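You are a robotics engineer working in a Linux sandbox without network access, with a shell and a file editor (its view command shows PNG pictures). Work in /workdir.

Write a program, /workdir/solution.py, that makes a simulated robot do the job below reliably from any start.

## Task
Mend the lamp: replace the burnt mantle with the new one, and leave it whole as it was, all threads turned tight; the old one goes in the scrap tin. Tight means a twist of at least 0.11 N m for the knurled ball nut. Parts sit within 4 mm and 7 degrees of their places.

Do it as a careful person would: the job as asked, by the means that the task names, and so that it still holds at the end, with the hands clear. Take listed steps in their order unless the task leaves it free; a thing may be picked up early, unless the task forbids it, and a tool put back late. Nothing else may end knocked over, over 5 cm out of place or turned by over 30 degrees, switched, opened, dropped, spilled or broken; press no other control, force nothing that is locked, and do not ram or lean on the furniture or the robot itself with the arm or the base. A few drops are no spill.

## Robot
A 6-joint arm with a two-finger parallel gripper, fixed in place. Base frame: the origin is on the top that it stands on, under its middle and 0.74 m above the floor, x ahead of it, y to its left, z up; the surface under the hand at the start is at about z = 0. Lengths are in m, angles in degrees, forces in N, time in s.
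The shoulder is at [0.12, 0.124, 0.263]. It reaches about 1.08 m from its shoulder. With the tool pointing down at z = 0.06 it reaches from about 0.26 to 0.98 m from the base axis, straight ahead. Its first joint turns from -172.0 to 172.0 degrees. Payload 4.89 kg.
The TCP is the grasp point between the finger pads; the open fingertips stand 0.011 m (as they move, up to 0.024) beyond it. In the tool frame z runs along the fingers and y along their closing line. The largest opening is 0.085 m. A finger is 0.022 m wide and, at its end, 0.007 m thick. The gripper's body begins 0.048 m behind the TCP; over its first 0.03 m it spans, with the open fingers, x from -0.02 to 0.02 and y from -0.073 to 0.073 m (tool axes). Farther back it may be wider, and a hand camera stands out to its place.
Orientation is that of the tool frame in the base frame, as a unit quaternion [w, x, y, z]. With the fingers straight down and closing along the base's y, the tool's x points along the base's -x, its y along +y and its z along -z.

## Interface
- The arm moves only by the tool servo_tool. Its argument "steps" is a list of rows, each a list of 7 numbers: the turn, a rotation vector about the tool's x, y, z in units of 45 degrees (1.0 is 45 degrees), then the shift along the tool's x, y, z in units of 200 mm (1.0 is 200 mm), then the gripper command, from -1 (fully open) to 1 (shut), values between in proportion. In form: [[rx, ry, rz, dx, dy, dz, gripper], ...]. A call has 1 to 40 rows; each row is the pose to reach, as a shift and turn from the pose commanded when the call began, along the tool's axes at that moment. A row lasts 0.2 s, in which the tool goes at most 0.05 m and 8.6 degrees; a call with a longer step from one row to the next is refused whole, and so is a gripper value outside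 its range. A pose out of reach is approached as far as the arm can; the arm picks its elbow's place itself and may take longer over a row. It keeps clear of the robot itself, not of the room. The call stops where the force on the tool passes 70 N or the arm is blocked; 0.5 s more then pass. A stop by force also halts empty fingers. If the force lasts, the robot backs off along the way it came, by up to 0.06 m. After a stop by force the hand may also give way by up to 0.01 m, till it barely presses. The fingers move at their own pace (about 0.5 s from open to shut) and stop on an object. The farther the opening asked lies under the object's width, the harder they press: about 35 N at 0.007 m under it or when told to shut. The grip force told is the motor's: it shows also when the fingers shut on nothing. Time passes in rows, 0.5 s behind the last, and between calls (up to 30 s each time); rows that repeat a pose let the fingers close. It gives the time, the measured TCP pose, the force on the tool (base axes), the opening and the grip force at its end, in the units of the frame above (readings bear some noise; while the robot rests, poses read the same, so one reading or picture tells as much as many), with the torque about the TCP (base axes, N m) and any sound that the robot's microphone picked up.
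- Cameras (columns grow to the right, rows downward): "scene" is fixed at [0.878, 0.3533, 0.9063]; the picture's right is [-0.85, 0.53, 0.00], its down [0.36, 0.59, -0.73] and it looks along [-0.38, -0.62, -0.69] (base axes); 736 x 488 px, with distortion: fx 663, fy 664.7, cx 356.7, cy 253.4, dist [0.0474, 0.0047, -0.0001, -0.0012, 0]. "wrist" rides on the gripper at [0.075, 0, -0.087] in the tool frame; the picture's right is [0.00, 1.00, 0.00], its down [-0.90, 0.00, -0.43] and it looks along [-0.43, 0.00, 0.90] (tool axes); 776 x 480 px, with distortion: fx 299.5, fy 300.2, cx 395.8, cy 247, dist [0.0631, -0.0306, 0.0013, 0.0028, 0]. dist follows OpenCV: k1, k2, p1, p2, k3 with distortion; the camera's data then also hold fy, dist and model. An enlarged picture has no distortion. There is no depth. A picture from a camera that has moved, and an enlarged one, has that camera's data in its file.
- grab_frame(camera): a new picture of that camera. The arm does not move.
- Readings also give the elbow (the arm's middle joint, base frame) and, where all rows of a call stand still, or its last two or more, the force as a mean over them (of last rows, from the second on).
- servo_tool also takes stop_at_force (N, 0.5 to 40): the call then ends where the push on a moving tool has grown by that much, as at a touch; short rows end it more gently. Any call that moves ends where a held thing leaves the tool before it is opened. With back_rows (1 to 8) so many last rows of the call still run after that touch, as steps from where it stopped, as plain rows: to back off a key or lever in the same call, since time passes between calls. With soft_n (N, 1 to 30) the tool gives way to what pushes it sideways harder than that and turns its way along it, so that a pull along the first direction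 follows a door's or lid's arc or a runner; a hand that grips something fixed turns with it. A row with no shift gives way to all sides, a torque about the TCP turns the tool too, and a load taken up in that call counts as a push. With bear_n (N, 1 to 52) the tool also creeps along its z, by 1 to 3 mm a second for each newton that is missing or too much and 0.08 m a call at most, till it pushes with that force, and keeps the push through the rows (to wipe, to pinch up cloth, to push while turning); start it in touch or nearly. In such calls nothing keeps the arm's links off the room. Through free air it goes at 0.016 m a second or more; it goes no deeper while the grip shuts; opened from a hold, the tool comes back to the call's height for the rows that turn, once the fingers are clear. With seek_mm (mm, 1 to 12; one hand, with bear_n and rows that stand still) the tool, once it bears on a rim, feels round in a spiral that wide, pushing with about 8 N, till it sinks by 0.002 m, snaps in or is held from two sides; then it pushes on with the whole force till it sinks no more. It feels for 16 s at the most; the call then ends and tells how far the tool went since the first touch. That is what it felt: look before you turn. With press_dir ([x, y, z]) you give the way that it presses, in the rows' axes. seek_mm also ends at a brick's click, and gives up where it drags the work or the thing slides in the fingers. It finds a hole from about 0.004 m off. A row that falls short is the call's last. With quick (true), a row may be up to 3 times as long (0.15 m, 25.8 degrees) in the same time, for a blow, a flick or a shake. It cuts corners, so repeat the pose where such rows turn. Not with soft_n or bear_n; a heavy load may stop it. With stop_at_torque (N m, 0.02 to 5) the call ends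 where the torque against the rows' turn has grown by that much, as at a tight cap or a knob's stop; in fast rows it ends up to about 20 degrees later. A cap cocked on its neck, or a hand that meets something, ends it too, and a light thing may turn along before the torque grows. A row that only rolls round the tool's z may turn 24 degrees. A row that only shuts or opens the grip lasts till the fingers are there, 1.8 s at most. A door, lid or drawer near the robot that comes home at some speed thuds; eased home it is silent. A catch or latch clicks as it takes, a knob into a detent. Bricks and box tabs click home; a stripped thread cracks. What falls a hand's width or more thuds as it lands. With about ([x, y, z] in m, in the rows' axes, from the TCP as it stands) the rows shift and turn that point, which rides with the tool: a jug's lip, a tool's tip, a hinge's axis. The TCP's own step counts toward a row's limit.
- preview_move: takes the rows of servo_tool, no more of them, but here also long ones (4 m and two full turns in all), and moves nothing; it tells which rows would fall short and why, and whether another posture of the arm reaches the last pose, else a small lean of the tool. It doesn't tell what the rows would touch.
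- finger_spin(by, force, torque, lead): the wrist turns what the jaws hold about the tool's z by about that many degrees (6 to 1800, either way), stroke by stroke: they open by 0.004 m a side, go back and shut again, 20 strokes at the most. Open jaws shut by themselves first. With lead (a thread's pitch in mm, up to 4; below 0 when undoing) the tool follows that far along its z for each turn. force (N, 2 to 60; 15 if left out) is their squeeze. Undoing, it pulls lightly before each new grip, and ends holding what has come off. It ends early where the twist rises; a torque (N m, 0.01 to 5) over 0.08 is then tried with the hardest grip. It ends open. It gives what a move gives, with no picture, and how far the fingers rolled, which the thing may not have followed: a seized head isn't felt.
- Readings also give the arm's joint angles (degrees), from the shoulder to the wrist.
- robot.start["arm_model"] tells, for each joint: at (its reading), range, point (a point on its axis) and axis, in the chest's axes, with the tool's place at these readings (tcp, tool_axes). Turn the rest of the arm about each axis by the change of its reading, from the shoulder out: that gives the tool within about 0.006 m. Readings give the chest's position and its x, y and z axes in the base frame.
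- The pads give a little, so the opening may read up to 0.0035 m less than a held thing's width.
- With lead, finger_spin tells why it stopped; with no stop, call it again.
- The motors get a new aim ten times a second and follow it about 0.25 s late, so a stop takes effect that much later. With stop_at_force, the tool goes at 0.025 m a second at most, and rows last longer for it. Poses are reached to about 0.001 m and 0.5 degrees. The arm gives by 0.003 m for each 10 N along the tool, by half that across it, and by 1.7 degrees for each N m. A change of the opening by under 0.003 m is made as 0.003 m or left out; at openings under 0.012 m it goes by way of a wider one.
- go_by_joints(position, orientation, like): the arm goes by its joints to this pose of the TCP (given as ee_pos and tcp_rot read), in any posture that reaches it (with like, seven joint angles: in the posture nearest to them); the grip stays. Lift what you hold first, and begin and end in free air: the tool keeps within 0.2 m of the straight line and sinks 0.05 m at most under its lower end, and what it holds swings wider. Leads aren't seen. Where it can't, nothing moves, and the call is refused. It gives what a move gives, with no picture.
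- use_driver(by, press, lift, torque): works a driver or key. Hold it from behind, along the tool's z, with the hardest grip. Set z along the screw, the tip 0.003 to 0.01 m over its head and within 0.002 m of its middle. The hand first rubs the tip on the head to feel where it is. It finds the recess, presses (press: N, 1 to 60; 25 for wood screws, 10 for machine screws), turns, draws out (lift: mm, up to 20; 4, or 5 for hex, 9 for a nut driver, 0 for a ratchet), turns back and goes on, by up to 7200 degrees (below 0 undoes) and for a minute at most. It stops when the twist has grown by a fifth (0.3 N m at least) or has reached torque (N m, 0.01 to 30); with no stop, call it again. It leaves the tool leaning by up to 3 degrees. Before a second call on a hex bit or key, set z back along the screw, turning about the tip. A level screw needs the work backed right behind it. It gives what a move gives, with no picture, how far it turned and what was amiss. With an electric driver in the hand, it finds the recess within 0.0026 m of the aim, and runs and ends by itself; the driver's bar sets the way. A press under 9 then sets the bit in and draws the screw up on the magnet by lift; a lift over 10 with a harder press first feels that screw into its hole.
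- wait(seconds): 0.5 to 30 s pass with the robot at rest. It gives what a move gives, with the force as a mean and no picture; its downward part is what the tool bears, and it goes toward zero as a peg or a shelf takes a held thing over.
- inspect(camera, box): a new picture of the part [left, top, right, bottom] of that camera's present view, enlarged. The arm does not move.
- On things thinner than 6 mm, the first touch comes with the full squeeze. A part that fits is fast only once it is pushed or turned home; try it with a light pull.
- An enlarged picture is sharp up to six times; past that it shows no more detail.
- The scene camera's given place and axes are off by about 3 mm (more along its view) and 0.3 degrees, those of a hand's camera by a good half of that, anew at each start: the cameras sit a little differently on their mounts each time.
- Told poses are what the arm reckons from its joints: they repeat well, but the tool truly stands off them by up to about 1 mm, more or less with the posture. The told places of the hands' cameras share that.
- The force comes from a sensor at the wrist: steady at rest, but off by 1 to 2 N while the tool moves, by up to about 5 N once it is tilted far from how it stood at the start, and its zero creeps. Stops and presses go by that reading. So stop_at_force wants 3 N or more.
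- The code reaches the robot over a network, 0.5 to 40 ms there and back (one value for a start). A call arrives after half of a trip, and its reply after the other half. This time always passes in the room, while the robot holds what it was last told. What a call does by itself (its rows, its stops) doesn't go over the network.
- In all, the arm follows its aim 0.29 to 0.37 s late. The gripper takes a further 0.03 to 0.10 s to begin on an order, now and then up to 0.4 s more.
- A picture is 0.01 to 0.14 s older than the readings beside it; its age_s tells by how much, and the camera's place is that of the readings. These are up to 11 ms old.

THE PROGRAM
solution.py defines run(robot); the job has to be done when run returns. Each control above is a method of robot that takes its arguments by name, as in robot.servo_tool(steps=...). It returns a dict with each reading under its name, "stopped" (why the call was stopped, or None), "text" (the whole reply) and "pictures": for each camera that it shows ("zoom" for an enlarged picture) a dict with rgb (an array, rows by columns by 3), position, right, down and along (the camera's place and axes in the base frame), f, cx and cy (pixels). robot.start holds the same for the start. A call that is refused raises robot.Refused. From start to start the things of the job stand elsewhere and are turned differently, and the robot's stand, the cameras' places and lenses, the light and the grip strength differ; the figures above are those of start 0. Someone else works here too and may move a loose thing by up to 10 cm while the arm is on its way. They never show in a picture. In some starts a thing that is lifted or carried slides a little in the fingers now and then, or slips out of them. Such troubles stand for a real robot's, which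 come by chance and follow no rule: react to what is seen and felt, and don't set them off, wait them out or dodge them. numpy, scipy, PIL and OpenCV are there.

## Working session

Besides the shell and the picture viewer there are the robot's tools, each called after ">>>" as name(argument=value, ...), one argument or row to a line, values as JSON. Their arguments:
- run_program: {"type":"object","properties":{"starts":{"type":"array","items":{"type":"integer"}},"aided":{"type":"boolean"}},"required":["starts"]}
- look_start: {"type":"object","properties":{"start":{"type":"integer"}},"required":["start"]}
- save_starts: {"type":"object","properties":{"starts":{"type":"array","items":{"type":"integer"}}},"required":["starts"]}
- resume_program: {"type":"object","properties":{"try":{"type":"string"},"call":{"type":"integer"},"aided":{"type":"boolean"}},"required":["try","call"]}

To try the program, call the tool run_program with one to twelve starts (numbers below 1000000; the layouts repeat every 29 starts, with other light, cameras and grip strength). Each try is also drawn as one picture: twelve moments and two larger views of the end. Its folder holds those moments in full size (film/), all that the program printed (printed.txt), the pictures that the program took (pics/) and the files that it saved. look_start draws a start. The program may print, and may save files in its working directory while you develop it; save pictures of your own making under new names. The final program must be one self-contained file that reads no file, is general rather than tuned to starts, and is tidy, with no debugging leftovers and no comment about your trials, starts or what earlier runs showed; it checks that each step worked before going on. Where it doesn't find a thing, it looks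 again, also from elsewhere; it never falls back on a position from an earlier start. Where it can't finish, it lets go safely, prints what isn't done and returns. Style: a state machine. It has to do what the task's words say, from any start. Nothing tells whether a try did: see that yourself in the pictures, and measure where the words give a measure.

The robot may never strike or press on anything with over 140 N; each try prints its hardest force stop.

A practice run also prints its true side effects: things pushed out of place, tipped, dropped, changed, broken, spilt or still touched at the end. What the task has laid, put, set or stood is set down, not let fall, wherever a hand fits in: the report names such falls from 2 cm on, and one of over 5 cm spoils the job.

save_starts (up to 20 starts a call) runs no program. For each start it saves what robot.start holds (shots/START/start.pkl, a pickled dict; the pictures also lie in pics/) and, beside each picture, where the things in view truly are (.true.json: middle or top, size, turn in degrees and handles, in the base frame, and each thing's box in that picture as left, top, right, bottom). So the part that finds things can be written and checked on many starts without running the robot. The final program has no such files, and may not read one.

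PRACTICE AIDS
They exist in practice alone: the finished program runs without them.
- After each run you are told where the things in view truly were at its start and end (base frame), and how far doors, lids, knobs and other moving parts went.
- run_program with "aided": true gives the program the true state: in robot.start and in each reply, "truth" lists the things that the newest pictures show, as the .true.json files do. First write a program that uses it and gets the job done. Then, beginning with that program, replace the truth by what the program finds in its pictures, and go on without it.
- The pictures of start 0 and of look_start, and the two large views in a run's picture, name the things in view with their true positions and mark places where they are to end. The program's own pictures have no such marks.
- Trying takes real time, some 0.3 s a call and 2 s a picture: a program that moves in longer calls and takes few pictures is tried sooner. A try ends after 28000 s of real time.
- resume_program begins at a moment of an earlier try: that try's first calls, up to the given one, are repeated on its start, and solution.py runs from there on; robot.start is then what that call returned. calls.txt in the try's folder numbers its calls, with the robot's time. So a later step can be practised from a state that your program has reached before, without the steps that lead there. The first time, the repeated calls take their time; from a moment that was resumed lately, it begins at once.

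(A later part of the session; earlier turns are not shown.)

```bash
cd /workdir && sed -n 1,560p solution.py
```

```text
"""Mend the camp lamp: take it apart, exchange the burnt mantle, and put it together again.

The job is a state machine (see Job). Each state looks for its part with the hand camera,
moves it under force guard and checks the outcome; a state that fails is entered anew.
Lengths are in m, angles in degrees, forces in N, places in the base frame.
"""
from dataclasses import dataclass, replace
from enum import Enum, auto
from functools import cached_property
from itertools import product

import cv2
import numpy as np
from scipy import ndimage
from scipy.optimize import least_squares
from scipy.spatial import cKDTree
from scipy.spatial.transform import Rotation

UP = np.array([0.0, 0.0, 1.0])
RING = np.array([[np.cos(a), np.sin(a), 0.0] for a in np.radians(np.arange(0, 360, 5))])


class Setback(Exception):
    """A step did not work out; its state may be tried again."""


def at_height(place, z):
    return np.array([place[0], place[1], z], float)


def bearing(degrees):
    return np.array([np.cos(np.radians(degrees)), np.sin(np.radians(degrees)), 0.0])


def angle_of(vector):
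    return float(np.degrees(np.arctan2(vector[1], vector[0])))


def wrap(degrees):
    return (degrees + 180.0) % 360.0 - 180.0


def apart(a, b):
    """Level distance between places."""
    return np.linalg.norm(np.asarray(a)[..., :2] - np.asarray(b)[..., :2], axis=-1)


def turn(rotation_vector):
    return Rotation.from_rotvec(rotation_vector).as_matrix()


def facing(heading):
    """Upright axes with x along heading."""
    return turn(UP * np.radians(heading))


def leaning(heading, lean):
    """Axes whose z leans from upright towards heading."""
    return facing(heading) @ turn([0.0, np.radians(lean), 0.0])


def tool_axes(heading, tilt=0.0):
    """Tool axes with the camera looking along heading and the fingers swung that way by tilt."""
    return leaning(heading, 180.0 - tilt)


def tip_reach(opening):
    """How far the fingertips stand beyond the TCP at this opening."""
    link = 0.057
    return 0.024 - link + np.sqrt(link ** 2 - (opening / 2 - 0.005) ** 2)


def profile(*rings_mm):
    """The rings (radius, height) of a turned body, given in mm."""
    return np.array(rings_mm, float) / 1000.0


# ---------------------------------------------------------------- the things of the job

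@dataclass(frozen=True, eq=False)
class Thing:
    name: str
    colour: str         # name of its mask in Colours
    outlines: tuple     # profiles whose outlines show from above; heights count from the foot
    radius: float
    height: float

    @property
    def core(self):
        """Points that show in its colour."""
        return np.concatenate([RING[::9] * 0.8 * r + UP * z for r, z in self.outlines[0][1:]])

    @property
    def small(self):
        return self.radius < 0.03


class Patch(Thing):
    """A thing that is found by its colour alone."""


@dataclass(frozen=True, eq=False)
class Part(Thing):
    seat: float         # height of its foot on the lamp
    entry: float        # height of its foot where it meets what guides it there
    grip: tuple         # place of the TCP from its foot: ahead, to the left, up
    width: float        # what the jaws read on it
    opening: float      # opening with which the jaws pass it
    tilt: float = 0.0   # swing of the hand that keeps it off the lamp's rod
    squeeze: float = 0.0    # opening asked for to hold it

    @property
    def bite(self):
        """How far the fingertips reach down over it."""
        return self.height + tip_reach(self.width) - self.grip[2]

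    def grip_place(self, foot, heading):
        return foot + facing(heading) @ self.grip


@dataclass(frozen=True, eq=False)
class Fallen:
    """A part that has fallen over."""
    patch: Thing        # what shows from afar, whichever way it lies
    outlines: tuple     # the first is its whole profile
    waist: float        # how far from its foot the pads take it
    leans: tuple = (90,)    # angles from upright at which it comes to rest
    underside: tuple = ()   # outlines that show when its foot points up
    least: float = 0.6      # support that a match needs
    jaws: Part = None       # how it is gripped, if not as when it stands

    def foot_height(self, lean):
        return np.max(self.outlines[0] @ [abs(np.sin(np.radians(lean))), -np.cos(np.radians(lean))])


MANTLE = profile((11.4, 0), (11.4, 14), (11.7, 24), (11.4, 34.5), (7, 43), (3.5, 45))
BALL = profile((6.9, 0), (11.4, 4.1), (11.4, 14.3), (7.9, 19.2), (2, 21.3))
BRIM = profile((72, 7), (72, 9))

NUT = Part("ball nut", "gold", (BALL,), 0.0115, 0.0213,
           seat=0.2305, entry=0.236, grip=(0, 0, 0.0265), width=0.0228, opening=0.036)
COVER = Part("rain cover", "grey", (profile((40, 0), (40, 1.5)), profile((12, 16.5))), 0.040, 0.0165,
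             seat=0.214, entry=0.236, grip=(0, 0, 0.0325), width=0.024, opening=0.040)
HOOD = Part("hood", "teal", (BRIM, profile((27, 33))), 0.072, 0.033,
            seat=0.181, entry=0.2195, grip=(0, 0, 0.0405), width=0.0535, opening=0.070)
GLOBE = Part("globe", "clear", (profile((51, 89.9), (51, 90)), profile((47.5, 90))), 0.051, 0.090,
             seat=0.098, entry=0.106, grip=(0.005, 0.049, 0.092), width=0.005, opening=0.020, tilt=-35)
BURNT, NEW = (Part(name, colour, (MANTLE,), 0.0115, 0.045, seat=0.116, entry=0.128, grip=(0, 0, 0.034),
                   width=0.0224, opening=0.036, tilt=12, squeeze=0.020)
              for name, colour in (("burnt mantle", "black"), ("new mantle", "pale")))
FALLEN = {
    NUT: Fallen(NUT, (BALL,), 0.010, (90, 126, 158, 180), (BALL[:1], profile((4.1, 0))), 0.83),
    COVER: Fallen(Thing("cover", "grey", (profile((40, 15), (40, 16.5)),), 0.040, 0.0165),
                  (profile((40, 0), (40, 1.5), (12, 16.5)),), 0.0, (180,), (profile((6.8, 0)),),
                  jaws=replace(COVER, width=0.080, opening=0.085)),
    HOOD: Fallen(Thing("hood", "teal", (profile((72, 24), (72, 26)), profile((44.5, 33))), 0.072, 0.033),
                 (profile((44.5, 0), (72, 7), (72, 9), (27, 33)),), -0.007, (180,), (profile((44.5, 0)),),
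                 jaws=replace(HOOD, grip=(0, 0.043, 0), width=0.005, opening=0.020)),
    GLOBE: Fallen(Patch("glass", "glassy", (profile((51, 0), (51, 50), (25, 70)),), 0.065, 0.102),
                  (profile((51, 0), (51, 90)), profile((47.5, 0), (47.5, 90))), 0.082),
    **{part: Fallen(Patch("mantle", part.colour, (profile((11, 0), (11, 12), (4, 20)),), 0.02, 0.023),
                    (MANTLE,), 0.016) for part in (BURNT, NEW)}}
# Pinches on the brims of upturned parts: the opening, and how far in and how high the fingertips go.
PINCHES = {COVER: (0.016, 0.013, 0.015), HOOD: (0.022, 0.017, 0.022)}

TIN = Patch("scrap tin", "grey", (profile((50, 0), (50, 15), (30, 15), (10, 15)),), 0.065, 0.022)
CLOSED_LAMP = Thing("lamp", "teal", (BRIM + [0, HOOD.seat],), 0.072, 0.252)
OPEN_LAMP = Thing("lamp", "grey", (profile((56.5, 98), (57.5, 106)), profile((54.5, 106))), 0.066, 0.236)
PEG = Thing("peg", "gold", (profile((9.5, 114), (9.5, 116)), profile((3, 128))), 0.0095, 0.128)
LAMP_BULK = profile((66, 20), (66, 50), (62, 80), (58, 106), (36, 135), (36, 160),
                    (3, 190), (3, 215), (3, 236))
GLOBE_FOOT = profile((47.5, 0))
PEG_OUT = 0.0245
PITCH = 0.001
TIN_FLOOR = 0.004


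# ---------------------------------------------------------------- seeing

CAMERA_PLACE = np.array([0.0752, 0.0, -0.0877])
CAMERA_AXES = turn([0.0, np.radians(-25.5), 0.0]) @ np.array([[0, -1, 0], [1, 0, 0], [0, 0, 1]])
WOOD = np.array([165.0, 135.0, 100.0])


class View:
    """A picture with its camera; for the hand camera also with the tool's pose and opening."""

    def __init__(self, picture, tcp=None, opening=None, mount=np.zeros(6)):
        self.rgb = cv2.GaussianBlur(picture["rgb"].astype(np.float32), (0, 0), 0.8)
        self.focal = np.array([picture["f"], picture.get("fy", picture["f"])])
        self.middle = np.array([picture["cx"], picture["cy"]])
        self.dist = np.array(picture.get("dist", np.zeros(5)), float)
        self.place = np.array(picture["position"], float)
        self.axes = np.stack([picture["right"], picture["down"], picture["along"]], axis=1)
        self.hidden = np.zeros(self.rgb.shape[:2], np.uint8)
        if tcp is not None:
            self.tcp, self.tool = np.array(tcp, float), self.axes @ CAMERA_AXES.T
            self.remount(mount)
            self.hide_fingers(opening)

    def remount(self, mount):
        """Apply the camera's shift and turn on its mount, given in the tool's axes."""
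        self.place = self.tcp + self.tool @ (CAMERA_PLACE + mount[:3])
        self.axes = self.tool @ turn(mount[3:]) @ CAMERA_AXES

    def hide_fingers(self, opening):
        inner, tip = opening / 2 - 0.0005, tip_reach(opening)
        slices = [(0.012, inner, inner + 0.010, tip),
                  (0.013, inner, inner + 0.019, tip - 0.030),
                  (0.017, inner, inner + 0.040, tip - 0.047),
                  (0.022, 0.0, 0.076, -0.070)]
        for side in (-1, 1):
            for pair in zip(slices, slices[1:]):
                corners = [(x, side * y, z) for half, near, far, z in pair
                           for x in (-half, half) for y in (near, far)]
                self.hide(self.tcp + np.array(corners) @ self.tool.T)

    def hide(self, points, margin=1):
        hull = cv2.convexHull(self.project(points).astype(np.int32))
        cv2.fillConvexPoly(self.hidden, hull, 1)
        cv2.polylines(self.hidden, [hull], True, 1, 2 * margin)

    @cached_property
    def colours(self):
        return Colours(self.rgb)

    def project(self, points):
        local = (np.asarray(points) - self.place) @ self.axes
        depth = np.maximum(local[..., 2], 1e-6)
        x, y = local[..., 0] / depth, local[..., 1] / depth
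        k1, k2, p1, p2, _ = self.dist
        r2 = np.minimum(x * x + y * y, 2.8)
        scale = 1 + k1 * r2 + k2 * r2 * r2
        bent = [x * scale + 2 * p1 * x * y + p2 * (r2 + 2 * x * x),
                y * scale + 2 * p2 * x * y + p1 * (r2 + 2 * y * y)]
        return np.clip(np.stack(bent, axis=-1) * self.focal + self.middle, -5000, 5000)

    def sees(self, pixels):
        rows, columns = self.hidden.shape
        inside = ((pixels >= 2) & (pixels <= [columns - 3, rows - 3])).all(axis=-1)
        return inside & (self.pick(self.hidden, pixels) == 0)

    @staticmethod
    def pick(image, pixels):
        column = np.clip(np.rint(pixels[..., 0]).astype(int), 0, image.shape[1] - 1)
        row = np.clip(np.rint(pixels[..., 1]).astype(int), 0, image.shape[0] - 1)
        return image[row, column]

    def share(self, colour, points):
        """The share of the visible ones of these points (last axis but one) that have this colour."""
        pixels = self.project(points)
        seen = self.sees(pixels)
        hits = (self.pick(getattr(self.colours, colour), pixels) & seen).sum(axis=-1)
        return hits / np.maximum(seen.sum(axis=-1), 0.3 * seen.shape[-1])

    def pixels_per_m(self, point):
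        return self.focal[0] / max((point - self.place) @ self.axes[:, 2], 0.02)


class Colours:
    """Masks of a view's pixels by colour, judged against the wood that shows in it."""

    def __init__(self, rgb):
        rgb = cv2.GaussianBlur(rgb, (0, 0), 0.8) + 4.0
        red, green, blue = np.moveaxis(rgb, -1, 0)
        woody = (red > 1.25 * blue) & (red < 2.3 * blue) & (red > 1.06 * green) & (green > 60)
        wood = np.median(rgb[woody], axis=0) if woody.mean() > 0.03 else WOOD
        warmth = np.log(red / blue) / np.log(wood[0] / wood[2])
        greenness = np.log(green / red * wood[0] / wood[1])
        self.light = green / wood[1]
        self.teal = (green > 1.25 * red) & (blue > 1.25 * red)
        self.gold = (warmth > 1.9) & (greenness < 0.08)
        self.wood = (warmth > 0.55) & (greenness < 0.12) & (self.light > 0.4) & ~self.gold
        self.grey = ~(self.teal | self.gold | self.wood)
        self.black = self.grey & (self.light < 0.48)
        self.pale = self.grey & (self.light > 0.6)
        self.clear = ~self.teal
        self.glassy = (greenness > 0.05) & (greenness < 0.16) & (self.light > 0.5)


@dataclass
class Match:
    place: np.ndarray       # of the thing's foot
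    axes: np.ndarray
    support: float          # share of its visible outline that lies on edges
    points: np.ndarray      # those outline points, in its own frame
    normals: np.ndarray
    edges: np.ndarray       # the pixels of their edges

    @property
    def lean(self):
        return float(np.degrees(np.arccos(np.clip(self.axes[2, 2], -1, 1))))


def trace(view, rings, place, axes, count):
    """Points round the outline of a turned body, in its own frame, and the normals in the view."""
    points = np.concatenate([RING * radius + UP * z for radius, z in rings])
    pixels = view.project(place + points @ axes.T)
    loop = cv2.convexHull(pixels.astype(np.float32), returnPoints=False)[:, 0]
    loop = np.append(loop, loop[0])
    sides = np.diff(pixels[loop], axis=0)
    lengths = np.linalg.norm(sides, axis=1) + 1e-9
    ends = np.cumsum(lengths)
    along = (np.arange(count) + 0.5) / count * ends[-1]
    k = np.searchsorted(ends, along)
    back = ((ends[k] - along) / lengths[k])[:, None]
    normals = sides[k][:, ::-1] * [1, -1] / lengths[k, None]
    return points[loop[k]] * back + points[loop[k + 1]] * (1 - back), normals


def trace_all(view, outlines, place, axes, count):
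    traces = [trace(view, rings, place, axes, count) for rings in outlines]
    return np.concatenate([t[0] for t in traces]), np.concatenate([t[1] for t in traces])


def find_edges(view, pixels, normals, reach):
    """The offset along each normal of the best edge within reach pixels, and its strength."""
    offsets = np.arange(-reach - 1.5, reach + 1.6, 0.5)
    line = (pixels[:, None] + offsets[None, :, None] * normals[:, None]).astype(np.float32)
    along = normals[:, None, ::-1].astype(np.float32) * np.float32([1.5, -1.5])
    colour = sum(cv2.remap(view.rgb, line + k * along, None, cv2.INTER_LINEAR) for k in (-1, 0, 1))
    slope = np.linalg.norm(colour[:, 4:] - colour[:, :-4], axis=-1) / 6
    offsets = offsets[2:-2]
    peak = np.zeros_like(slope)
    inner = slope[:, 1:-1]
    peak[:, 1:-1] = inner * ((inner >= slope[:, :-2]) & (inner >= slope[:, 2:]))
    best = np.argmax(np.sqrt(peak) * np.exp(-0.5 * (offsets / reach) ** 2), axis=1)
    best, rows = np.clip(best, 1, len(offsets) - 2), np.arange(len(best))
    before, here, after = (slope[rows, best + k] for k in (-1, 0, 1))
    fine = 0.25 * (after - before) / np.maximum(2 * here - before - after, 1e-3)
    return offsets[best] + np.clip(fine, -0.5, 0.5), peak[rows, best]


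def fit(view, outlines, place, axes=np.eye(3), reach=0.003, shift=(0.01, 0.01, 0.0003), lean=(0, 0)):
    """Lay a turned body's outlines on the view's edges, starting within reach of its place.

    shift (along its axes) and lean (about its x and y) tell how far it may be from that pose.
    """
    spread = np.array([*shift, *np.radians(lean)])
    pose = np.zeros(5)
    scale = view.pixels_per_m(place + axes[:, 2] * outlines[0][-1][1])
    tight = max(1.5, 0.0005 * scale)

    def posed(pose):
        values = pose * spread
        return place + axes @ values[:3], axes @ turn([values[3], values[4], 0.0])

    def pixels_of(points, pose):
        foot, frame = posed(pose)
        return view.project(foot + points @ frame.T)

    for span in np.geomspace(max(reach * scale, 2 * tight), 1.5 * tight, 6):
        points, normals = trace_all(view, outlines, *posed(pose), 120)
        pixels = pixels_of(points, pose)
        offsets, strength = find_edges(view, pixels, normals, span)
        visible = view.sees(pixels)
        found = visible & (strength > 1.5)
        edges = pixels + normals * offsets[:, None]
        slopes = np.stack([((pixels_of(points, pose + 1e-3 * step) - pixels) * normals).sum(1) / 1e-3
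                           for step in np.eye(5)], axis=1)
        change = np.zeros(5)
        for _ in range(8):
            miss = offsets - slopes @ change
            weight = found / (1 + (miss / (0.25 * span)) ** 2) ** 2 / tight ** 2
            change = np.linalg.solve(slopes.T @ (slopes * weight[:, None]) + np.eye(5),
                                     slopes.T @ (weight * offsets) - pose)
        pose = pose + change
    good = found & (np.abs(offsets - slopes @ change) < 0.8 * tight)
    support = good.sum() / max(visible.sum(), 0.3 * len(visible))
    return Match(*posed(pose), support, points[good], normals[good], edges[good])


def grid_round(centre, span, step):
    ticks = np.arange(-span, span + step / 2, step)
    x, y = np.meshgrid(ticks, ticks, indexing="ij")
    return np.asarray(centre) + np.stack([x, y, np.zeros_like(x)], axis=-1)


def peaks(places, scores, count, gap):
    """The places of the highest scores, at least gap apart."""
    places, scores, best = places.reshape(-1, 3), scores.ravel().copy(), []
    while len(best) < count and scores.max() > 0:
        best.append(places[np.argmax(scores)])
        scores[apart(places, best[-1]) < gap] = 0
    return best


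def ring_guesses(view, thing, centre, span, count=4):
    """Places within span of centre at which the rings of a wide thing lie on edges."""
    step, votes = 0.001, 0.0
    for radius, z in (rings[-1] for rings in thing.outlines):
        size = int(round(radius / step)) + 3
        pixels = view.project(grid_round(centre + UP * z, span + size * step, step))
        level = cv2.remap(view.rgb, pixels.astype(np.float32), None, cv2.INTER_LINEAR)
        level = cv2.GaussianBlur(level, (0, 0), 0.8)
        dx, dy = np.gradient(level, axis=(0, 1))
        swirl = ((dx + 1j * dy) ** 2).sum(axis=-1)
        swirl = swirl / (np.abs(swirl) + 6.0) * view.sees(pixels)
        x, y = np.mgrid[-size:size + 1, -size:size + 1]
        band = np.exp(-0.5 * ((np.hypot(x, y) - radius / step) / 0.8) ** 2)
        kernel = band / band.sum() * np.exp(2j * np.arctan2(y, x))
        vote = sum(cv2.filter2D(side(swirl).astype(np.float32), -1, side(kernel))
                   for side in (np.real, np.imag))
        votes = votes + vote[size:-size, size:-size]
    return peaks(grid_round(centre, span, step), votes, count, 0.004)


def colour_guesses(views, thing, centre, span):
    """Places within span of centre at which a patch of the thing's colour shows amid the table."""
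    places = grid_round(centre, span, max(span / 120, 0.0015))
    feet, scores = places[..., None, :], 0.0
    surround = RING[::6] * (thing.radius + 0.022) + UP * thing.height / 2
    for view in views:
        patch = view.share(thing.colour, feet + thing.core)
        amid = 1 - view.share(thing.colour, feet + surround)
        scores = scores + patch * amid * (0.5 + 0.5 * view.share("wood", feet + surround))
        scores = scores - 0.5 * view.share("wood", feet + thing.core)
    scores = ndimage.gaussian_filter(scores, thing.radius / 6 / apart(places[0, 0], places[0, 1]))
    return peaks(places, scores - 0.3, 3, 2 * thing.radius)


def best_match(view, thing, matches, least=0.6):
    """The best of those matches that have both the thing's outline and its colour, or None."""
    sound = [match for match in matches if match.support > least
             and view.share(thing.colour, match.place + thing.core @ match.axes.T) > 0.5]
    return max(sound, key=lambda match: len(match.points) * (2 - 1 / match.support), default=None)


def guesses_for(view, thing, centre, span):
    if thing.small or isinstance(thing, Patch):
        return colour_guesses([view], thing, centre, span)
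    return ring_guesses(view, thing, centre, span)


def standing(view, thing, centre, span, rough=False):
    """Matches of a thing that stands within span of centre; rough allows for a poor view."""
    reaches = (0.003,) if thing.small else (0.0012, 0.0035) if rough else (0.0012,)
    return [fit(view, thing.outlines, guess, reach=reach, shift=(0.01, 0.01, 0.004 if rough else 0.0003))
            for guess, reach in product(guesses_for(view, thing, centre, span), reaches)]


def lying(view, part, centre, span):
    """Matches of a part that has fallen over within span of centre."""
    form, matches = FALLEN[part], []
    guesses = guesses_for(view, form.patch, centre, span)[:1]
    guesses += [centre] if guesses and apart(guesses[0], centre) > 0.004 else []
    poses = [(azimuth, lean) for lean in form.leans for azimuth in range(0, 360, 20 if lean < 180 else 360)]
    for guess, (azimuth, lean) in product(guesses, poses):
        axes = leaning(azimuth, lean)
        foot = at_height(guess - axes[:, 2] * part.height / 2, form.foot_height(lean))
        shift, swing = np.where(np.abs(axes[2]) > 0.8, 0.0005, 0.01), (8 if lean < 180 else 1, 1)
        for outlines, reach in ((form.outlines[:1], part.height / 6),
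                                (form.outlines + form.underside * (lean > 100), part.height / 20)):
            match = fit(view, outlines, foot, axes, reach, shift, swing)
            foot, axes = match.place, match.axes
        matches.append(match)
    return [match for match in matches if match.support > form.least]


def spot(view, thing, centre, span, rough=False):
    """The place of an upright thing within span of centre, or None."""
    if isinstance(thing, Patch):
        return next(iter(guesses_for(view, thing, centre, span)), None)
    match = best_match(view, thing, standing(view, thing, centre, span, rough), 0.5 if rough else 0.6)
    return match and at_height(match.place, centre[2])


def lamp_likeness(view, places):
    """How well the colours of a whole lamp show at these places, from 0 to 1."""
    places, ring = places[..., None, :], RING[::6]
    hood = view.share("teal", places + ring * 0.062 + UP * 0.190)
    cover = view.share("grey", places + ring * 0.028 + UP * 0.219)
    nut = view.share("gold", places + ring[::2] * 0.006 + UP * 0.243)
    tank = view.share("teal", places + ring * 0.050 + UP * 0.030)
    beside = view.share("teal", places + ring * 0.100 + UP * 0.215)
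    return (2 * hood + cover + nut + tank - beside) / 5


def calibrate(groups):
    """The camera's shift and turn on its mount, from groups of (view, match) of one standing thing."""
    spread = np.array([0.002] * 3 + [np.radians(0.25)] * 3)

    def misses(values):
        mount, parts = values[:6] * spread, [values[:6]]
        for group, offset in zip(groups, values[6:].reshape(-1, 3)):
            foot = at_height(group[0][1].place, 0.0) + offset * [0.003, 0.003, 0.0004]
            parts.append(offset)
            for view, match in group:
                view.remount(mount)
                pixels = view.project(foot + match.points)
                parts.append(((pixels - match.edges) * match.normals).sum(axis=1))
        return np.concatenate(parts)

    solution = least_squares(misses, np.zeros(6 + 3 * len(groups)), loss="soft_l1", f_scale=2.0)
    misses(solution.x)
    return solution.x[:6] * spread


@dataclass(frozen=True)
class Wall:
    azimuth: float = 0.0
    distance: float = 9.0

    def gap(self, points):
        return self.distance - points @ bearing(self.azimuth)


class Table:
    """What the views show of the table round the lamp: its bare top and what stands on it."""

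    CELL = 0.01
    LEVELS = UP * np.arange(0.02, 0.29, 0.03)[:, None]

    def __init__(self, lamp):
        self.lamp = lamp
        self.cells = grid_round(lamp, 0.7, self.CELL)
        self.seen, self.wood, self.top, self.taken = np.zeros((4, *self.cells.shape[:2]), bool)
        self.air = np.zeros((*self.seen.shape, len(self.LEVELS)), bool)

    def add(self, view):
        wood = ndimage.binary_opening(view.colours.wood, np.ones((5, 5)))
        pixels = view.project(self.cells)
        seen = view.sees(pixels)
        self.seen |= seen
        self.wood |= seen & view.pick(wood, pixels)
        self.top |= seen & view.pick(self.top_in(view, wood), pixels)
        self.taken[seen] = ~view.pick(wood, pixels)[seen]
        pixels = view.project(self.cells[..., None, :] + self.LEVELS)
        self.air |= view.sees(pixels) & view.pick(wood, pixels)

    def top_in(self, view, wood):
        """The wood that joins the lamp's surroundings with no edge between, unlike the floor."""
        shade = cv2.GaussianBlur(np.log(view.colours.light), (0, 0), 1.0)
        plain = wood & (np.hypot(*np.gradient(shade)) < 0.02)
        regions, _ = ndimage.label(ndimage.binary_opening(plain, np.ones((9, 9))))
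        pixels = view.project(self.lamp + RING * 0.15)
        votes = np.bincount(view.pick(regions, pixels)[view.sees(pixels)], minlength=1)
        votes[0] = 0
        return np.isin(regions, np.flatnonzero(votes >= 6))

    def wall(self):
        """The wall in the arm's reach: a long and near edge of the wood past which no more wood shows."""
        wood, other = self.cells[self.wood], self.cells[self.seen & ~self.wood]
        best, wall = 0, Wall()
        for azimuth in np.arange(-180, 180, 2.5):
            edge = Wall(azimuth, np.percentile(wood @ bearing(azimuth), 99.7))
            length = min((edge.gap(wood) < 0.03).sum(), (np.abs(edge.gap(other) + 0.025) < 0.025).sum())
            score = (length - 60) / max(edge.gap(self.lamp), 0.1) ** 2
            if score > best and 0.3 < edge.distance < 1.1:
                best, wall = score, edge
        return wall

    def forbid(self, place):
        self.top &= apart(self.cells, place) > 0.03

    def is_amid(self, place, radius):
        """Whether the table's top shows round this place."""
        ring = np.abs(apart(self.cells, place) - radius) < self.CELL
        return ring.any() and self.top[ring].mean() > 0.4
```

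```bash
cd /workdir && sed -n 560,1120p solution.py
```

```text
    def room(self):
        """For each cell, the distance to the table's edge or the nearest thing, of old or of late."""
        top = ndimage.binary_closing(self.top, np.ones((2, 2)))
        return tuple(ndimage.distance_transform_edt(free) * self.CELL for free in (top, top & ~self.taken))

    def clutter(self, known, wall):
        """Points that may lie in tall things other than the known ones (pairs of foot and radius)."""
        covered = self.seen & ~self.wood & (wall.gap(self.cells) > 0)
        for foot, radius in known:
            covered &= apart(self.cells, foot) > radius + 0.04
        covered = ndimage.binary_opening(covered, np.ones((4, 4)))
        near = ndimage.binary_dilation(covered, iterations=2)
        return (self.cells[..., None, :] + self.LEVELS)[near[..., None] & ~self.air]


# ---------------------------------------------------------------- moving

SHOULDER = np.array([0.06, 0.0, 0.263])
UPPER_ARM, FOREARM = 0.425, 0.392
HAND_BALLS = np.array([(0, 0.015, -0.005, 0.018), (0, -0.015, -0.005, 0.018), (0, 0.04, -0.055, 0.03),
                       (0, -0.04, -0.055, 0.03), (0.08, 0, -0.102, 0.032), (0, 0, -0.11, 0.055),
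                       (0, 0, -0.17, 0.045), (0, 0, -0.242, 0.06)])
OVER_ALL = 0.295    # nothing on the table stands higher
LOOK_HEIGHT = 0.31
SURVEY_HEIGHT = 0.46
BERTH = 0.29        # the wrist is cramped nearer to the shoulder than this
OWN_STAND = (np.zeros(3), 0.23)     # the robot keeps clear of this by itself


def between(start, end, share):
    """A place on the way from start to end that leads round the shoulder."""
    first, last = angle_of(start - SHOULDER), angle_of(end - SHOULDER)
    span = apart(start, SHOULDER) * (1 - share) + apart(end, SHOULDER) * share
    place = SHOULDER + bearing(first + share * wrap(last - first)) * span
    return at_height(place, start[2] * (1 - share) + end[2] * share)


class Posture:
    """The arm for tool poses at some places: balls round its links, its roll joint, its reach."""

    def __init__(self, places, heading, tilt, wall=Wall(), berth=BERTH):
        axes, places = tool_axes(heading, tilt), np.atleast_2d(places)
        hand = places[:, None] + HAND_BALLS[:, :3] @ axes.T
        wrist = hand[:, -1]
        out, span = wrist - SHOULDER, apart(wrist, SHOULDER)
        swing = np.arctan2(out[:, 1], out[:, 0]) - np.arcsin(np.minimum(0.134 / span, 1))
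        left = np.column_stack([-np.sin(swing), np.cos(swing), np.zeros_like(swing)])
        back = np.cross(left, axes[:, 2])
        back /= np.linalg.norm(back, axis=1, keepdims=True)
        knuckle = wrist + 0.1 * back
        end = knuckle - 0.127 * left
        stretch = np.linalg.norm(end - SHOULDER, axis=1, keepdims=True)
        along = (end - SHOULDER) / stretch
        run = (UPPER_ARM ** 2 - FOREARM ** 2 + stretch ** 2) / (2 * stretch)
        rise = np.sqrt(np.maximum(UPPER_ARM ** 2 - run ** 2, 0))
        elbow = SHOULDER + run * along + rise * np.cross(along, left)
        links = [knuckle, (knuckle + end) / 2] + [end + (elbow - end) * k / 6 for k in range(6)]
        self.centres = np.concatenate([hand, np.stack(links, axis=1)], axis=1)
        self.radii = np.append(HAND_BALLS[:, 3], [0.06] * 3 + [0.05] * 5)
        self.roll = np.degrees(np.arctan2(np.cross(back, axes[:, 0]) @ axes[:, 2], back @ axes[:, 0]))
        self.wall_gap = (wall.gap(self.centres) - self.radii).min(axis=1)
        self.sound = ((span > 0.2) & (stretch[:, 0] < 0.805) & (np.abs(self.roll) < 168)
                      & (self.wall_gap > 0.02) & (self.centres[:, 2:, 2] > self.radii[2:]).all(axis=1))
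        self.cramp = np.maximum(berth - span, 0)
        outward = self.cramp - np.maximum(stretch[:, 0] - 0.795, 0) * 1.2
        self.relief = (out * [1, 1, 0] * (outward / span)[:, None]
                       + bearing(wall.azimuth) * np.minimum(self.wall_gap - 0.03, 0)[:, None])


class Righting:
    """A grip on a fallen part from which a swing of the hand, forth or back, turns it up by an angle."""

    def __init__(self, part, foot, azimuth, lean, angle, forth):
        form, axis, swing = FALLEN[part], leaning(azimuth, lean)[:, 2], angle if forth else -angle
        self.jaws, self.angle = form.jaws or part, angle
        self.heading = azimuth if forth else azimuth + 180
        self.tilt = -swing / 2 - (np.copysign(7, swing) if part is GLOBE else 7)
        self.axes = leaning(self.heading, swing)
        leans, tilts = np.array([lean, lean - angle]), np.radians([self.tilt, self.tilt + swing])
        heights = [form.foot_height(a) + form.waist * np.cos(np.radians(a)) for a in leans]
        bite = min(0.012, *((heights - 0.011 * np.abs(np.sin(tilts)) - 0.0015) / np.cos(tilts)))
        waist, reach = foot + axis * form.waist, tip_reach(self.jaws.width)
        self.foot = waist - self.axes[:, 2] * heights[1]
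        self.place = waist + tool_axes(self.heading, self.tilt) @ [0, self.jaws.grip[1], bite - reach]
        self.approach = self.place + (axis if part is GLOBE else UP) * 0.03

    @property
    def pose(self):
        return self.place, self.heading, self.tilt

    @classmethod
    def ways(cls, part, lie):
        """The grips that suit this match; by an angle of 0 the part is only fetched to a better place."""
        foot, axis, lean = lie.place, lie.axes[:, 2], lie.lean
        if part is GLOBE:
            grips = [(foot, angle_of(axis), 90, 90), (foot + axis * part.height, angle_of(-axis), 90, 90)]
        else:
            azimuths = range(0, 360, 30) if lean > 170 else [angle_of(axis)]
            angles = [0] if part in PINCHES else [lean if lean < 100 else lean - 90, 0]
            grips = [(foot, azimuth, lean, angle) for azimuth, angle in product(azimuths, angles)]
        return [cls(part, *grip, forth) for grip, forth in product(grips, (True, False))]


class Hold:
    """Where a part sits in the fingers: its foot and upright axes, in the tool's axes."""

    def __init__(self, part, arm, foot, axes=None, jaws=None):
        self.part, self.jaws, self.seen = part, jaws or part, False
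        self.balks = 0      # how often the part has met the table too early
        self.misses = 0     # how often it has not gone down to its seat
        self.offset = arm.axes.T @ (foot - arm.place)
        self.offset[1] = -self.jaws.grip[1]
        self.first_depth = self.offset[2]
        self.axes = arm.axes.T @ (facing(arm.heading) if axes is None else axes)

    def outline(self, tcp, tool):
        rings = np.concatenate(self.part.outlines)
        points = np.concatenate([RING[::3] * radius + UP * z for radius, z in rings])
        return tcp + (self.offset + points @ self.axes.T) @ tool.T

    def watch(self, view):
        """Measure the hold in a view, first as it was, then as if the part had slid or swung."""
        outlines = self.part.outlines + ((GLOBE_FOOT,) if self.part is GLOBE else ())
        foot, axes = view.tcp + view.tool @ self.offset, view.tool @ self.axes
        match = fit(view, outlines, foot, axes, 0.0015, (0.001, 0.0003, 0.0003), (0.3, 0.3))
        if match.support < 0.75 or apart(match.place, foot) > 0.0012:
            pads, matches = view.tcp + view.tool[:, 2] * 0.015, []
            for slide, swing in product((0.0, 0.004, 0.008), (0, -6, 6)):
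                swung = turn(view.tool[:, 1] * np.radians(swing))
                matches.append(fit(view, outlines, pads + swung @ (foot - pads) + view.tool[:, 2] * slide,
                                   swung @ axes, 0.003, (0.003, 0.0005, 0.003), (0.5, 3)))
            for match in matches:
                match.support -= 0.8 * np.linalg.norm(match.axes[:, 2] - axes[:, 2])
            match = best_match(view, self.part, matches)
        self.seen = match is not None
        if self.seen:
            self.offset = view.tool.T @ (match.place - view.tcp)
            self.axes = view.tool.T @ match.axes
        if self.part is not GLOBE:
            view.hide(self.outline(view.tcp, view.tool), margin=6)

    @property
    def upright_tilt(self):
        """The hand's tilt at which the part stands upright."""
        return float(np.degrees(np.arctan2(-self.axes[0, 2], -self.axes[2, 2])))

    @property
    def is_sound(self):
        """Whether the part is seen to sit well enough in the fingers to be fitted."""
        lean, slide = abs(self.upright_tilt - self.part.tilt), self.offset[2] - self.first_depth
        if self.part is NUT and (lean > 4 or np.linalg.norm(self.offset[:2]) > 0.0015):
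            return False
        return self.seen and lean <= 6 and slide < 0.65 * self.part.bite

    def pose_for(self, foot, heading):
        """The hand's place, heading and tilt at which the part stands on this foot."""
        return foot - tool_axes(heading, self.upright_tilt) @ self.offset, heading, self.upright_tilt


class Arm:
    """The robot's controls in the base frame; the tool's turn is given as heading and tilt."""

    def __init__(self, robot):
        self.robot, self.reading = robot, robot.start
        self.opening = robot.start["width"]
        self.mount = np.zeros(6)
        self.wall, self.berth = Wall(), BERTH
        self.hold = None
        self.bumps = []     # places and headings at which something was in the hand's way

    @property
    def place(self):
        return np.array(self.reading["ee_pos"], float)

    @property
    def axes(self):
        return Rotation.from_quat(np.roll(self.reading["tcp_rot"], -1)).as_matrix()

    @property
    def heading(self):
        return wrap(angle_of(self.axes[:, 1]) - 90.0)

    @property
    def tilt(self):
        return float(np.degrees(np.arcsin(self.axes[:, 2] @ bearing(self.heading))))

    @property
    def roll_joint(self):
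        return self.reading["joint angles"][-1]

    @property
    def travel_height(self):
        hang = np.hypot(*self.hold.offset[::2]) if self.hold else 0.0
        return max(OVER_ALL + hang, LOOK_HEIGHT)

    def posture(self, places, heading, tilt):
        return Posture(places, heading, tilt, self.wall, self.berth)

    def steps(self, rows):
        jaws = float(np.clip(1 - 2 * self.opening / 0.085, -1, 1))
        return [[*(np.array(row) / [45, 45, 45, 0.2, 0.2, 0.2]).tolist(), jaws] for row in rows]

    def row_to(self, place, heading, tilt):
        spin = Rotation.from_matrix(self.axes.T @ tool_axes(heading, tilt)).as_rotvec(degrees=True)
        return np.concatenate([spin, self.axes.T @ (place - self.place)])

    def swing_to(self, place, heading, tilt):
        """The change of heading, the short way or the long, that keeps the roll joint in its range."""
        swing = wrap(heading - self.heading)
        return swing + 360 * round((self.roll_joint - swing - Posture(place, heading, tilt).roll[0]) / 360)

    def meets_itself(self, place, heading, tilt):
        """Whether the arm would meet the robot's body in coming down on this pose."""
        rows = np.array([self.row_to(at_height(place, z), heading, tilt) for z in (LOOK_HEIGHT, place[2])])
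        swing = self.swing_to(place, heading, tilt)
        if abs(swing) > 90 and swing * rows[0, 2] > 0:
            rows[:, :3] *= 1 - 360 / np.linalg.norm(rows[0, :3])
        return "body" in self.robot.preview_move(steps=self.steps(rows))["text"]

    def eased(self, place, heading, tilt):
        """A near place at the same height that is within reach and keeps the arm off the wall."""
        for _ in range(4):
            place = place + self.posture(place, heading, tilt).relief[0]
        return place

    def route(self, place, heading, tilt, step, ease):
        """Poses (x, y, z, heading, tilt) on the way to this one, a row apart."""
        first = np.array([self.heading, self.tilt])
        change = np.array([self.swing_to(place, heading, tilt), tilt - self.tilt])
        poses = np.array([[*between(self.place, place, share), *(first + share * change)]
                          for share in np.linspace(0, 1, 21)])
        for pose in poses[1:-1] if ease else ():
            pose[:3] = self.eased(pose[:3], *pose[3:])
        legs = np.diff(poses, axis=0)
        rows = np.maximum(np.linalg.norm(legs[:, :3], axis=1) / step, np.linalg.norm(legs[:, 3:], axis=1) / 8)
        rows = np.append(0, np.cumsum(rows + 1e-9))
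        marks = np.linspace(0, rows[-1], int(np.ceil(rows[-1])) + 1)[1:]
        return np.column_stack([np.interp(marks, rows, values) for values in poses.T])

    def servo(self, rows, **guard):
        """Run rows of a turn and a shift in the tool's axes; tells whether the guard stopped them."""
        axes = self.axes
        self.reading = self.robot.servo_tool(steps=self.steps(rows), **guard)
        stop = self.reading["stopped"]
        if "robot's body" in self.reading["text"]:
            self.back_off(rows[-1][:3], axes @ rows[-1][3:])
            self.berth = min(self.berth + 0.05, 1.5 * BERTH)
            raise Setback("the arm would meet the robot's body")
        if self.hold and not self.grips(self.hold.jaws):
            raise Setback("it left the fingers")
        if stop and (not guard or "blocked" in stop):
            raise Setback(f"the arm was stopped: {stop}")
        return bool(stop)

    def back_off(self, spin, shift):
        """Undo the last stretch of a move, so that the arm never rests at the limit that ended it."""
        share = 1 / max(np.linalg.norm(spin) / 16, np.linalg.norm(shift) / 0.05, 1)
        row = -share * np.append(spin, self.axes.T @ shift)
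        self.reading = self.robot.servo_tool(steps=self.steps([row / 3, row * 2 / 3, row]))

    def rest(self, rows=2):
        self.servo([np.zeros(6)] * rows)

    def move(self, place, heading=None, tilt=None, step=0.04, force=None, ease=False):
        """Go to a pose; with force, stop at a touch and tell whether there was one."""
        poses = self.route(place, self.heading if heading is None else heading,
                           self.tilt if tilt is None else tilt, step, ease)
        most = 20 if np.ptp(poses[:, 3]) > 150 else 39
        for leg in np.array_split(poses, int(np.ceil(len(poses) / most))):
            rows = [self.row_to(pose[:3], *pose[3:]) for pose in leg]
            if self.servo(rows + rows[-1:], **({"stop_at_force": force} if force else {})):
                return True
        if np.linalg.norm(self.place - place) > 0.006:
            raise Setback("the arm fell short of its aim")
        return False

    def glide(self, place, force):
        """Go straight to a place with the tool turned as it is; tells whether a touch stopped it."""
        row = np.append(np.zeros(3), self.axes.T @ (place - self.place))
        count = int(np.clip(np.linalg.norm(row) / 0.003, 1, 39))
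        return self.servo([row * min(k + 1, count) / count for k in range(count + 1)], stop_at_force=force)

    def rise(self, height=None):
        height = self.travel_height if height is None else height
        if self.place[2] < height - 0.003:
            self.move(at_height(self.place, height), step=0.03)

    def go(self, place, heading, tilt=0.0):
        """Cross to a place over all that stands about, and come down on it feeling the way."""
        turning = np.hypot(wrap(heading - self.heading), tilt - self.tilt)
        if turning > 10 or apart(place, self.place) > 0.09:
            self.rise()
        level = max(place[2], min(self.place[2], self.travel_height))
        self.move(at_height(place, level), heading, tilt, ease=level > self.travel_height - 0.005)
        if level > place[2] + 0.002 and self.move(place, heading, tilt, step=0.015, force=6):
            self.bumps += [] if self.hold else [(place, heading)]
            raise Setback("something is in the hand's way")
        self.move(place, heading, tilt)

    def roll(self, degrees, sink=0.0, pace=23.0, **guard):
        """Turn about the tool's axis, clockwise from above; tells whether the guard stopped it."""
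        count = max(int(np.ceil(abs(degrees) / pace)), 1)
        return self.servo([np.array([0, 0, degrees, 0, 0, sink]) * k / count
                           for k in range(1, count + 1)], **guard)

    def roll_to(self, angle, pace=23.0):
        """Bring the roll joint to this angle."""
        self.roll(wrap(angle) - self.roll_joint, pace=pace)
        if abs(wrap(angle) - self.roll_joint) > 5:
            raise Setback("the wrist fell short of its turn")

    def set_jaws(self, opening):
        if opening != self.opening:
            self.opening = opening
            self.rest()

    def grips(self, part):
        return abs(self.reading["width"] - part.width) < 0.0038 and self.reading["grip_force"] > 2

    def grasp(self, part):
        self.set_jaws(part.squeeze)
        if part.squeeze and self.reading["grip_force"] < 12:
            self.set_jaws(part.squeeze - 0.003)
        if not self.grips(part):
            self.set_jaws(part.opening)
            raise Setback(f"the jaws did not close on the {part.name}")

    def release(self, part):
        self.hold = None
        self.set_jaws(part.opening)

    def loosen(self, part):
        if self.opening <= part.squeeze:
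            self.set_jaws(part.opening)

    def feel(self, name, count):
        """The mean of several readings of the force or the torque, at rest."""
        values = []
        for _ in range(count):
            self.rest(1)
            values.append(self.reading[name])
        return np.mean(values, axis=0)

    def viewpoint(self, point, height, heading, tilt=0.0):
        """The pose at this height from which the camera sees point past the load, as far as in reach."""
        roll = Posture(point, heading, tilt).roll[0]
        heading += roll - np.clip(roll, -160, 160)
        above = np.radians(15 + 230 * (self.hold.part.radius if self.hold else 0.0))
        axes = tool_axes(heading, tilt)
        ray, camera = axes @ CAMERA_AXES @ [0, -np.sin(above), np.cos(above)], axes @ CAMERA_PLACE
        place = point - camera - ray * (point[2] - height - camera[2]) / ray[2]
        if tilt and self.posture(place, heading, tilt).cramp[0] > 0.03:
            return self.viewpoint(point, height, heading)
        high = self.eased(at_height(place, max(height, self.travel_height)), heading, tilt)
        return self.eased(at_height(high, height), heading, tilt), heading, tilt

    def look(self, points=None):
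        """A view from the hand camera: the whole of it, or enlarged on these points and the load."""
        if points is None:
            picture = self.robot.grab_frame(camera="wrist")["pictures"]["wrist"]
        else:
            if self.hold:
                points = np.concatenate([points, self.hold.outline(self.place, self.axes)])
            picture = self.robot.inspect(camera="wrist", box=self.box_round(points))["pictures"]["zoom"]
        view = View(picture, self.place, self.reading["width"], self.mount)
        if self.hold:
            self.hold.watch(view)
        return view

    def box_round(self, points):
        lens = self.robot.start["pictures"]["wrist"]
        whole = np.array(lens["rgb"].shape[1::-1])
        local = ((points - self.place) @ self.axes - CAMERA_PLACE) @ CAMERA_AXES
        pixels = local[:, :2] / local[:, 2:] * lens["f"] + [lens["cx"], lens["cy"]]
        low, high = pixels.min(axis=0) - 12, pixels.max(axis=0) + 12
        size = whole * np.clip(((high - low) / whole).max(), 0.2, 0.9)
        corner = np.clip((low + high - size) / 2, 0, whole - size)
        return [int(value) for value in (*corner, *(corner + size))]


# ---------------------------------------------------------------- the job

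class Site(Enum):
    TABLE = "set aside"
    TIN = "put in the scrap tin"
    LAMP = "fitted to the lamp"


class State(Enum):
    FIND_LAMP = auto()
    SURVEY = auto()
    LOCATE = auto()
    UNSCREW = auto()
    PICK = auto()
    RIGHT = auto()
    NUDGE = auto()
    TURN_OVER = auto()
    PARK = auto()
    DISCARD = auto()
    SEAT = auto()
    SCREW = auto()
    NEXT_ORDER = auto()
    RECOVER = auto()
    GIVE_UP = auto()
    WITHDRAW = auto()
    END = auto()


ORDERS = ((NUT, Site.TABLE), (COVER, Site.TABLE), (HOOD, Site.TABLE), (GLOBE, Site.TABLE),
          (BURNT, Site.TIN), (NEW, Site.LAMP),
          (GLOBE, Site.LAMP), (HOOD, Site.LAMP), (COVER, Site.LAMP), (NUT, Site.LAMP))
STATES_PER_ORDER = 45
STROKE = 320.0
SHOVE = 0.09
TIGHT = 0.17        # N m; the twist aimed at, with a margin over that asked for
ENOUGH = 0.135      # N m; the least that is accepted where the nut slips in the jaws before that
TWIST_NOISE = 0.07  # N m; the most by which a single reading is off
POKES = [np.zeros(3)] + [bearing(a) * r for r in (1.0, 2.0) for a in (0, 180, 60, 240, 120, 300)]


class Job:
    """The state machine: each State is a method of the same name that returns the next State."""

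    def __init__(self, robot):
        self.robot, self.arm = robot, Arm(robot)
        self.orders = list(ORDERS)
        self.states_left = STATES_PER_ORDER
        self.withdrawals = 0
        self.views = []
        self.table = None
        self.lamp = None        # foot of the lamp's axis
        self.trust = 0.0        # weight of the sightings that gave it; 0 if it is in doubt
        self.peg = None         # from there to the burnt mantle's peg
        self.places = {}        # feet of the things that are off the lamp
        self.turned = dict.fromkeys((COVER, HOOD, GLOBE), 0.0)
        self.homes = {}         # headings at which parts were taken off the lamp
        self.foot = None        # of the present part, as last seen
        self.lie = None         # its match if it has fallen over
        self.slipped = False    # it has left the fingers, and has not been taken up since
        self.upset = False      # something has fallen, so no part is taken to be upright
        self.tight = False

    def run(self):
        state = State.FIND_LAMP
        while state is not State.END:
            self.states_left -= 1
            if self.states_left == 0:
                state = State.GIVE_UP
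            try:
                state = getattr(self, state.name.lower())()
            except (Setback, self.robot.Refused, ValueError, cv2.error) as setback:
                print(f"{state.name}, {self.part.name}: {setback}")
                self.note_loss()
                if state not in (State.GIVE_UP, State.WITHDRAW):
                    state = State.RECOVER
                else:
                    self.withdrawals += 1
                    state = State.WITHDRAW if self.withdrawals < 4 else State.END
        for part, site in self.orders:
            print(f"Not done: the {part.name} is not {site.value}.")
        if not self.orders:
            print("The lamp is mended and the burnt mantle is in the scrap tin.")

    @property
    def part(self):
        return (self.orders or ORDERS[-1:])[0][0]

    @property
    def goal(self):
        return self.orders[0][1]

    # -- states

    def find_lamp(self):
        """Find the lamp roughly, in the first pictures or else in a sweep over the arm's reach."""
        if not self.views:
            start = self.robot.start
            self.views = [View(start["pictures"]["scene"]),
                          View(start["pictures"]["wrist"], start["ee_pos"], start["width"])]
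        else:
            azimuth = 45.0 * ((len(self.views) - 1) % 3 - 1)
            self.views.append(self.overview(bearing(azimuth) * 0.65, azimuth))
        places = grid_round(np.zeros(3), 1.0, 0.01)
        scores = sum(lamp_likeness(view, places) for view in self.views)
        if scores.max() < 0.6:
            return State.FIND_LAMP
        self.lamp = peaks(places, scores, 1, 0.1)[0]
        self.map_table()
        return State.SURVEY

    def survey(self):
        """View the lamp and the table from opposite sides; that also calibrates the camera."""
        arm = self.arm
        arm.mount, sightings = np.zeros(6), []
        first = angle_of(self.lamp) + np.copysign(90, wrap(arm.heading - angle_of(self.lamp)))
        for heading, close in ((first, False), (first, True), (first + 180, True), (first + 180, False)):
            view = self.lamp_view(heading) if close else self.overview(self.lamp + UP * 0.15, heading)
            place = spot(view, CLOSED_LAMP, self.lamp, 0.13, rough=True)
            if place is None or (sightings and apart(place, self.lamp) > 0.012):
                raise Setback("the lamp is not where it seemed to be")
            self.lamp = place
            sightings.append((view, place))
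        for parts, reach in (((HOOD,), 0.0035), ((HOOD, COVER, NUT), 0.002)):
            arm.mount = calibrate([[(view, fit(view, (part.outlines[0] + [0, part.seat],), place, reach=reach,
                                               shift=(0.01, 0.01, 0.004))) for view, place in sightings]
                                   for part in parts])
            sightings = [(view, spot(view, CLOSED_LAMP, place, 0.01, rough=True))
                         for view, place in sightings]
            if any(place is None for _, place in sightings):
                raise Setback("the views of the lamp do not agree")
        self.lamp = np.mean([place for _, place in sightings[1:3]], axis=0)
        self.views += [sightings[0][0], sightings[3][0]]
        self.trust = 1.0
        self.map_table()
        for thing in (NEW, TIN):
            self.places[thing] = self.search(thing)
        self.states_left = STATES_PER_ORDER
        return State.LOCATE

    def locate(self):
        """See where the present part is, and choose what it needs."""
        part = self.part
        if not self.trust:
            self.see_lamp()
        looks = [self.see_on_table, self.see_on_lamp]
        for look in looks if part in self.places else looks[::-1]:
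            self.foot = look(part)
            if self.foot is not None:
                break
        else:
            raise Setback("it is nowhere to be seen")
        if look == self.see_on_table:
            self.places[part], self.tight = self.foot, False
            if self.lie:
                return State.TURN_OVER if part in PINCHES else State.RIGHT
            return State.NEXT_ORDER if self.goal is Site.TABLE else State.PICK
        self.places.pop(part, None)
        seated = self.goal is Site.LAMP and abs(self.foot[2] - part.seat) < 0.0025
        if part is not NUT:
            return State.NEXT_ORDER if seated and not self.slipped else State.PICK
        if self.goal is Site.LAMP and not self.tight:
            return State.SCREW
        return State.NEXT_ORDER if seated else State.UNSCREW

    def unscrew(self):
        """Undo the nut stroke by stroke, till it follows a light pull."""
        arm, foot, lead = self.arm, self.foot, PITCH * STROKE / 360
        self.tight = False
        for _ in range(10):
            self.take_nut(foot, STROKE / 2)
            arm.roll(-STROKE, -lead)
            foot = foot + UP * lead
            hold = Hold(NUT, arm, foot)
            if foot[2] > NUT.entry - 2.5 * PITCH and self.comes_free():
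                arm.hold = hold
                return State.PARK
        raise Setback("it does not come off")

    def pick(self):
        """Grip the part and lift it clear of what guides it."""
```

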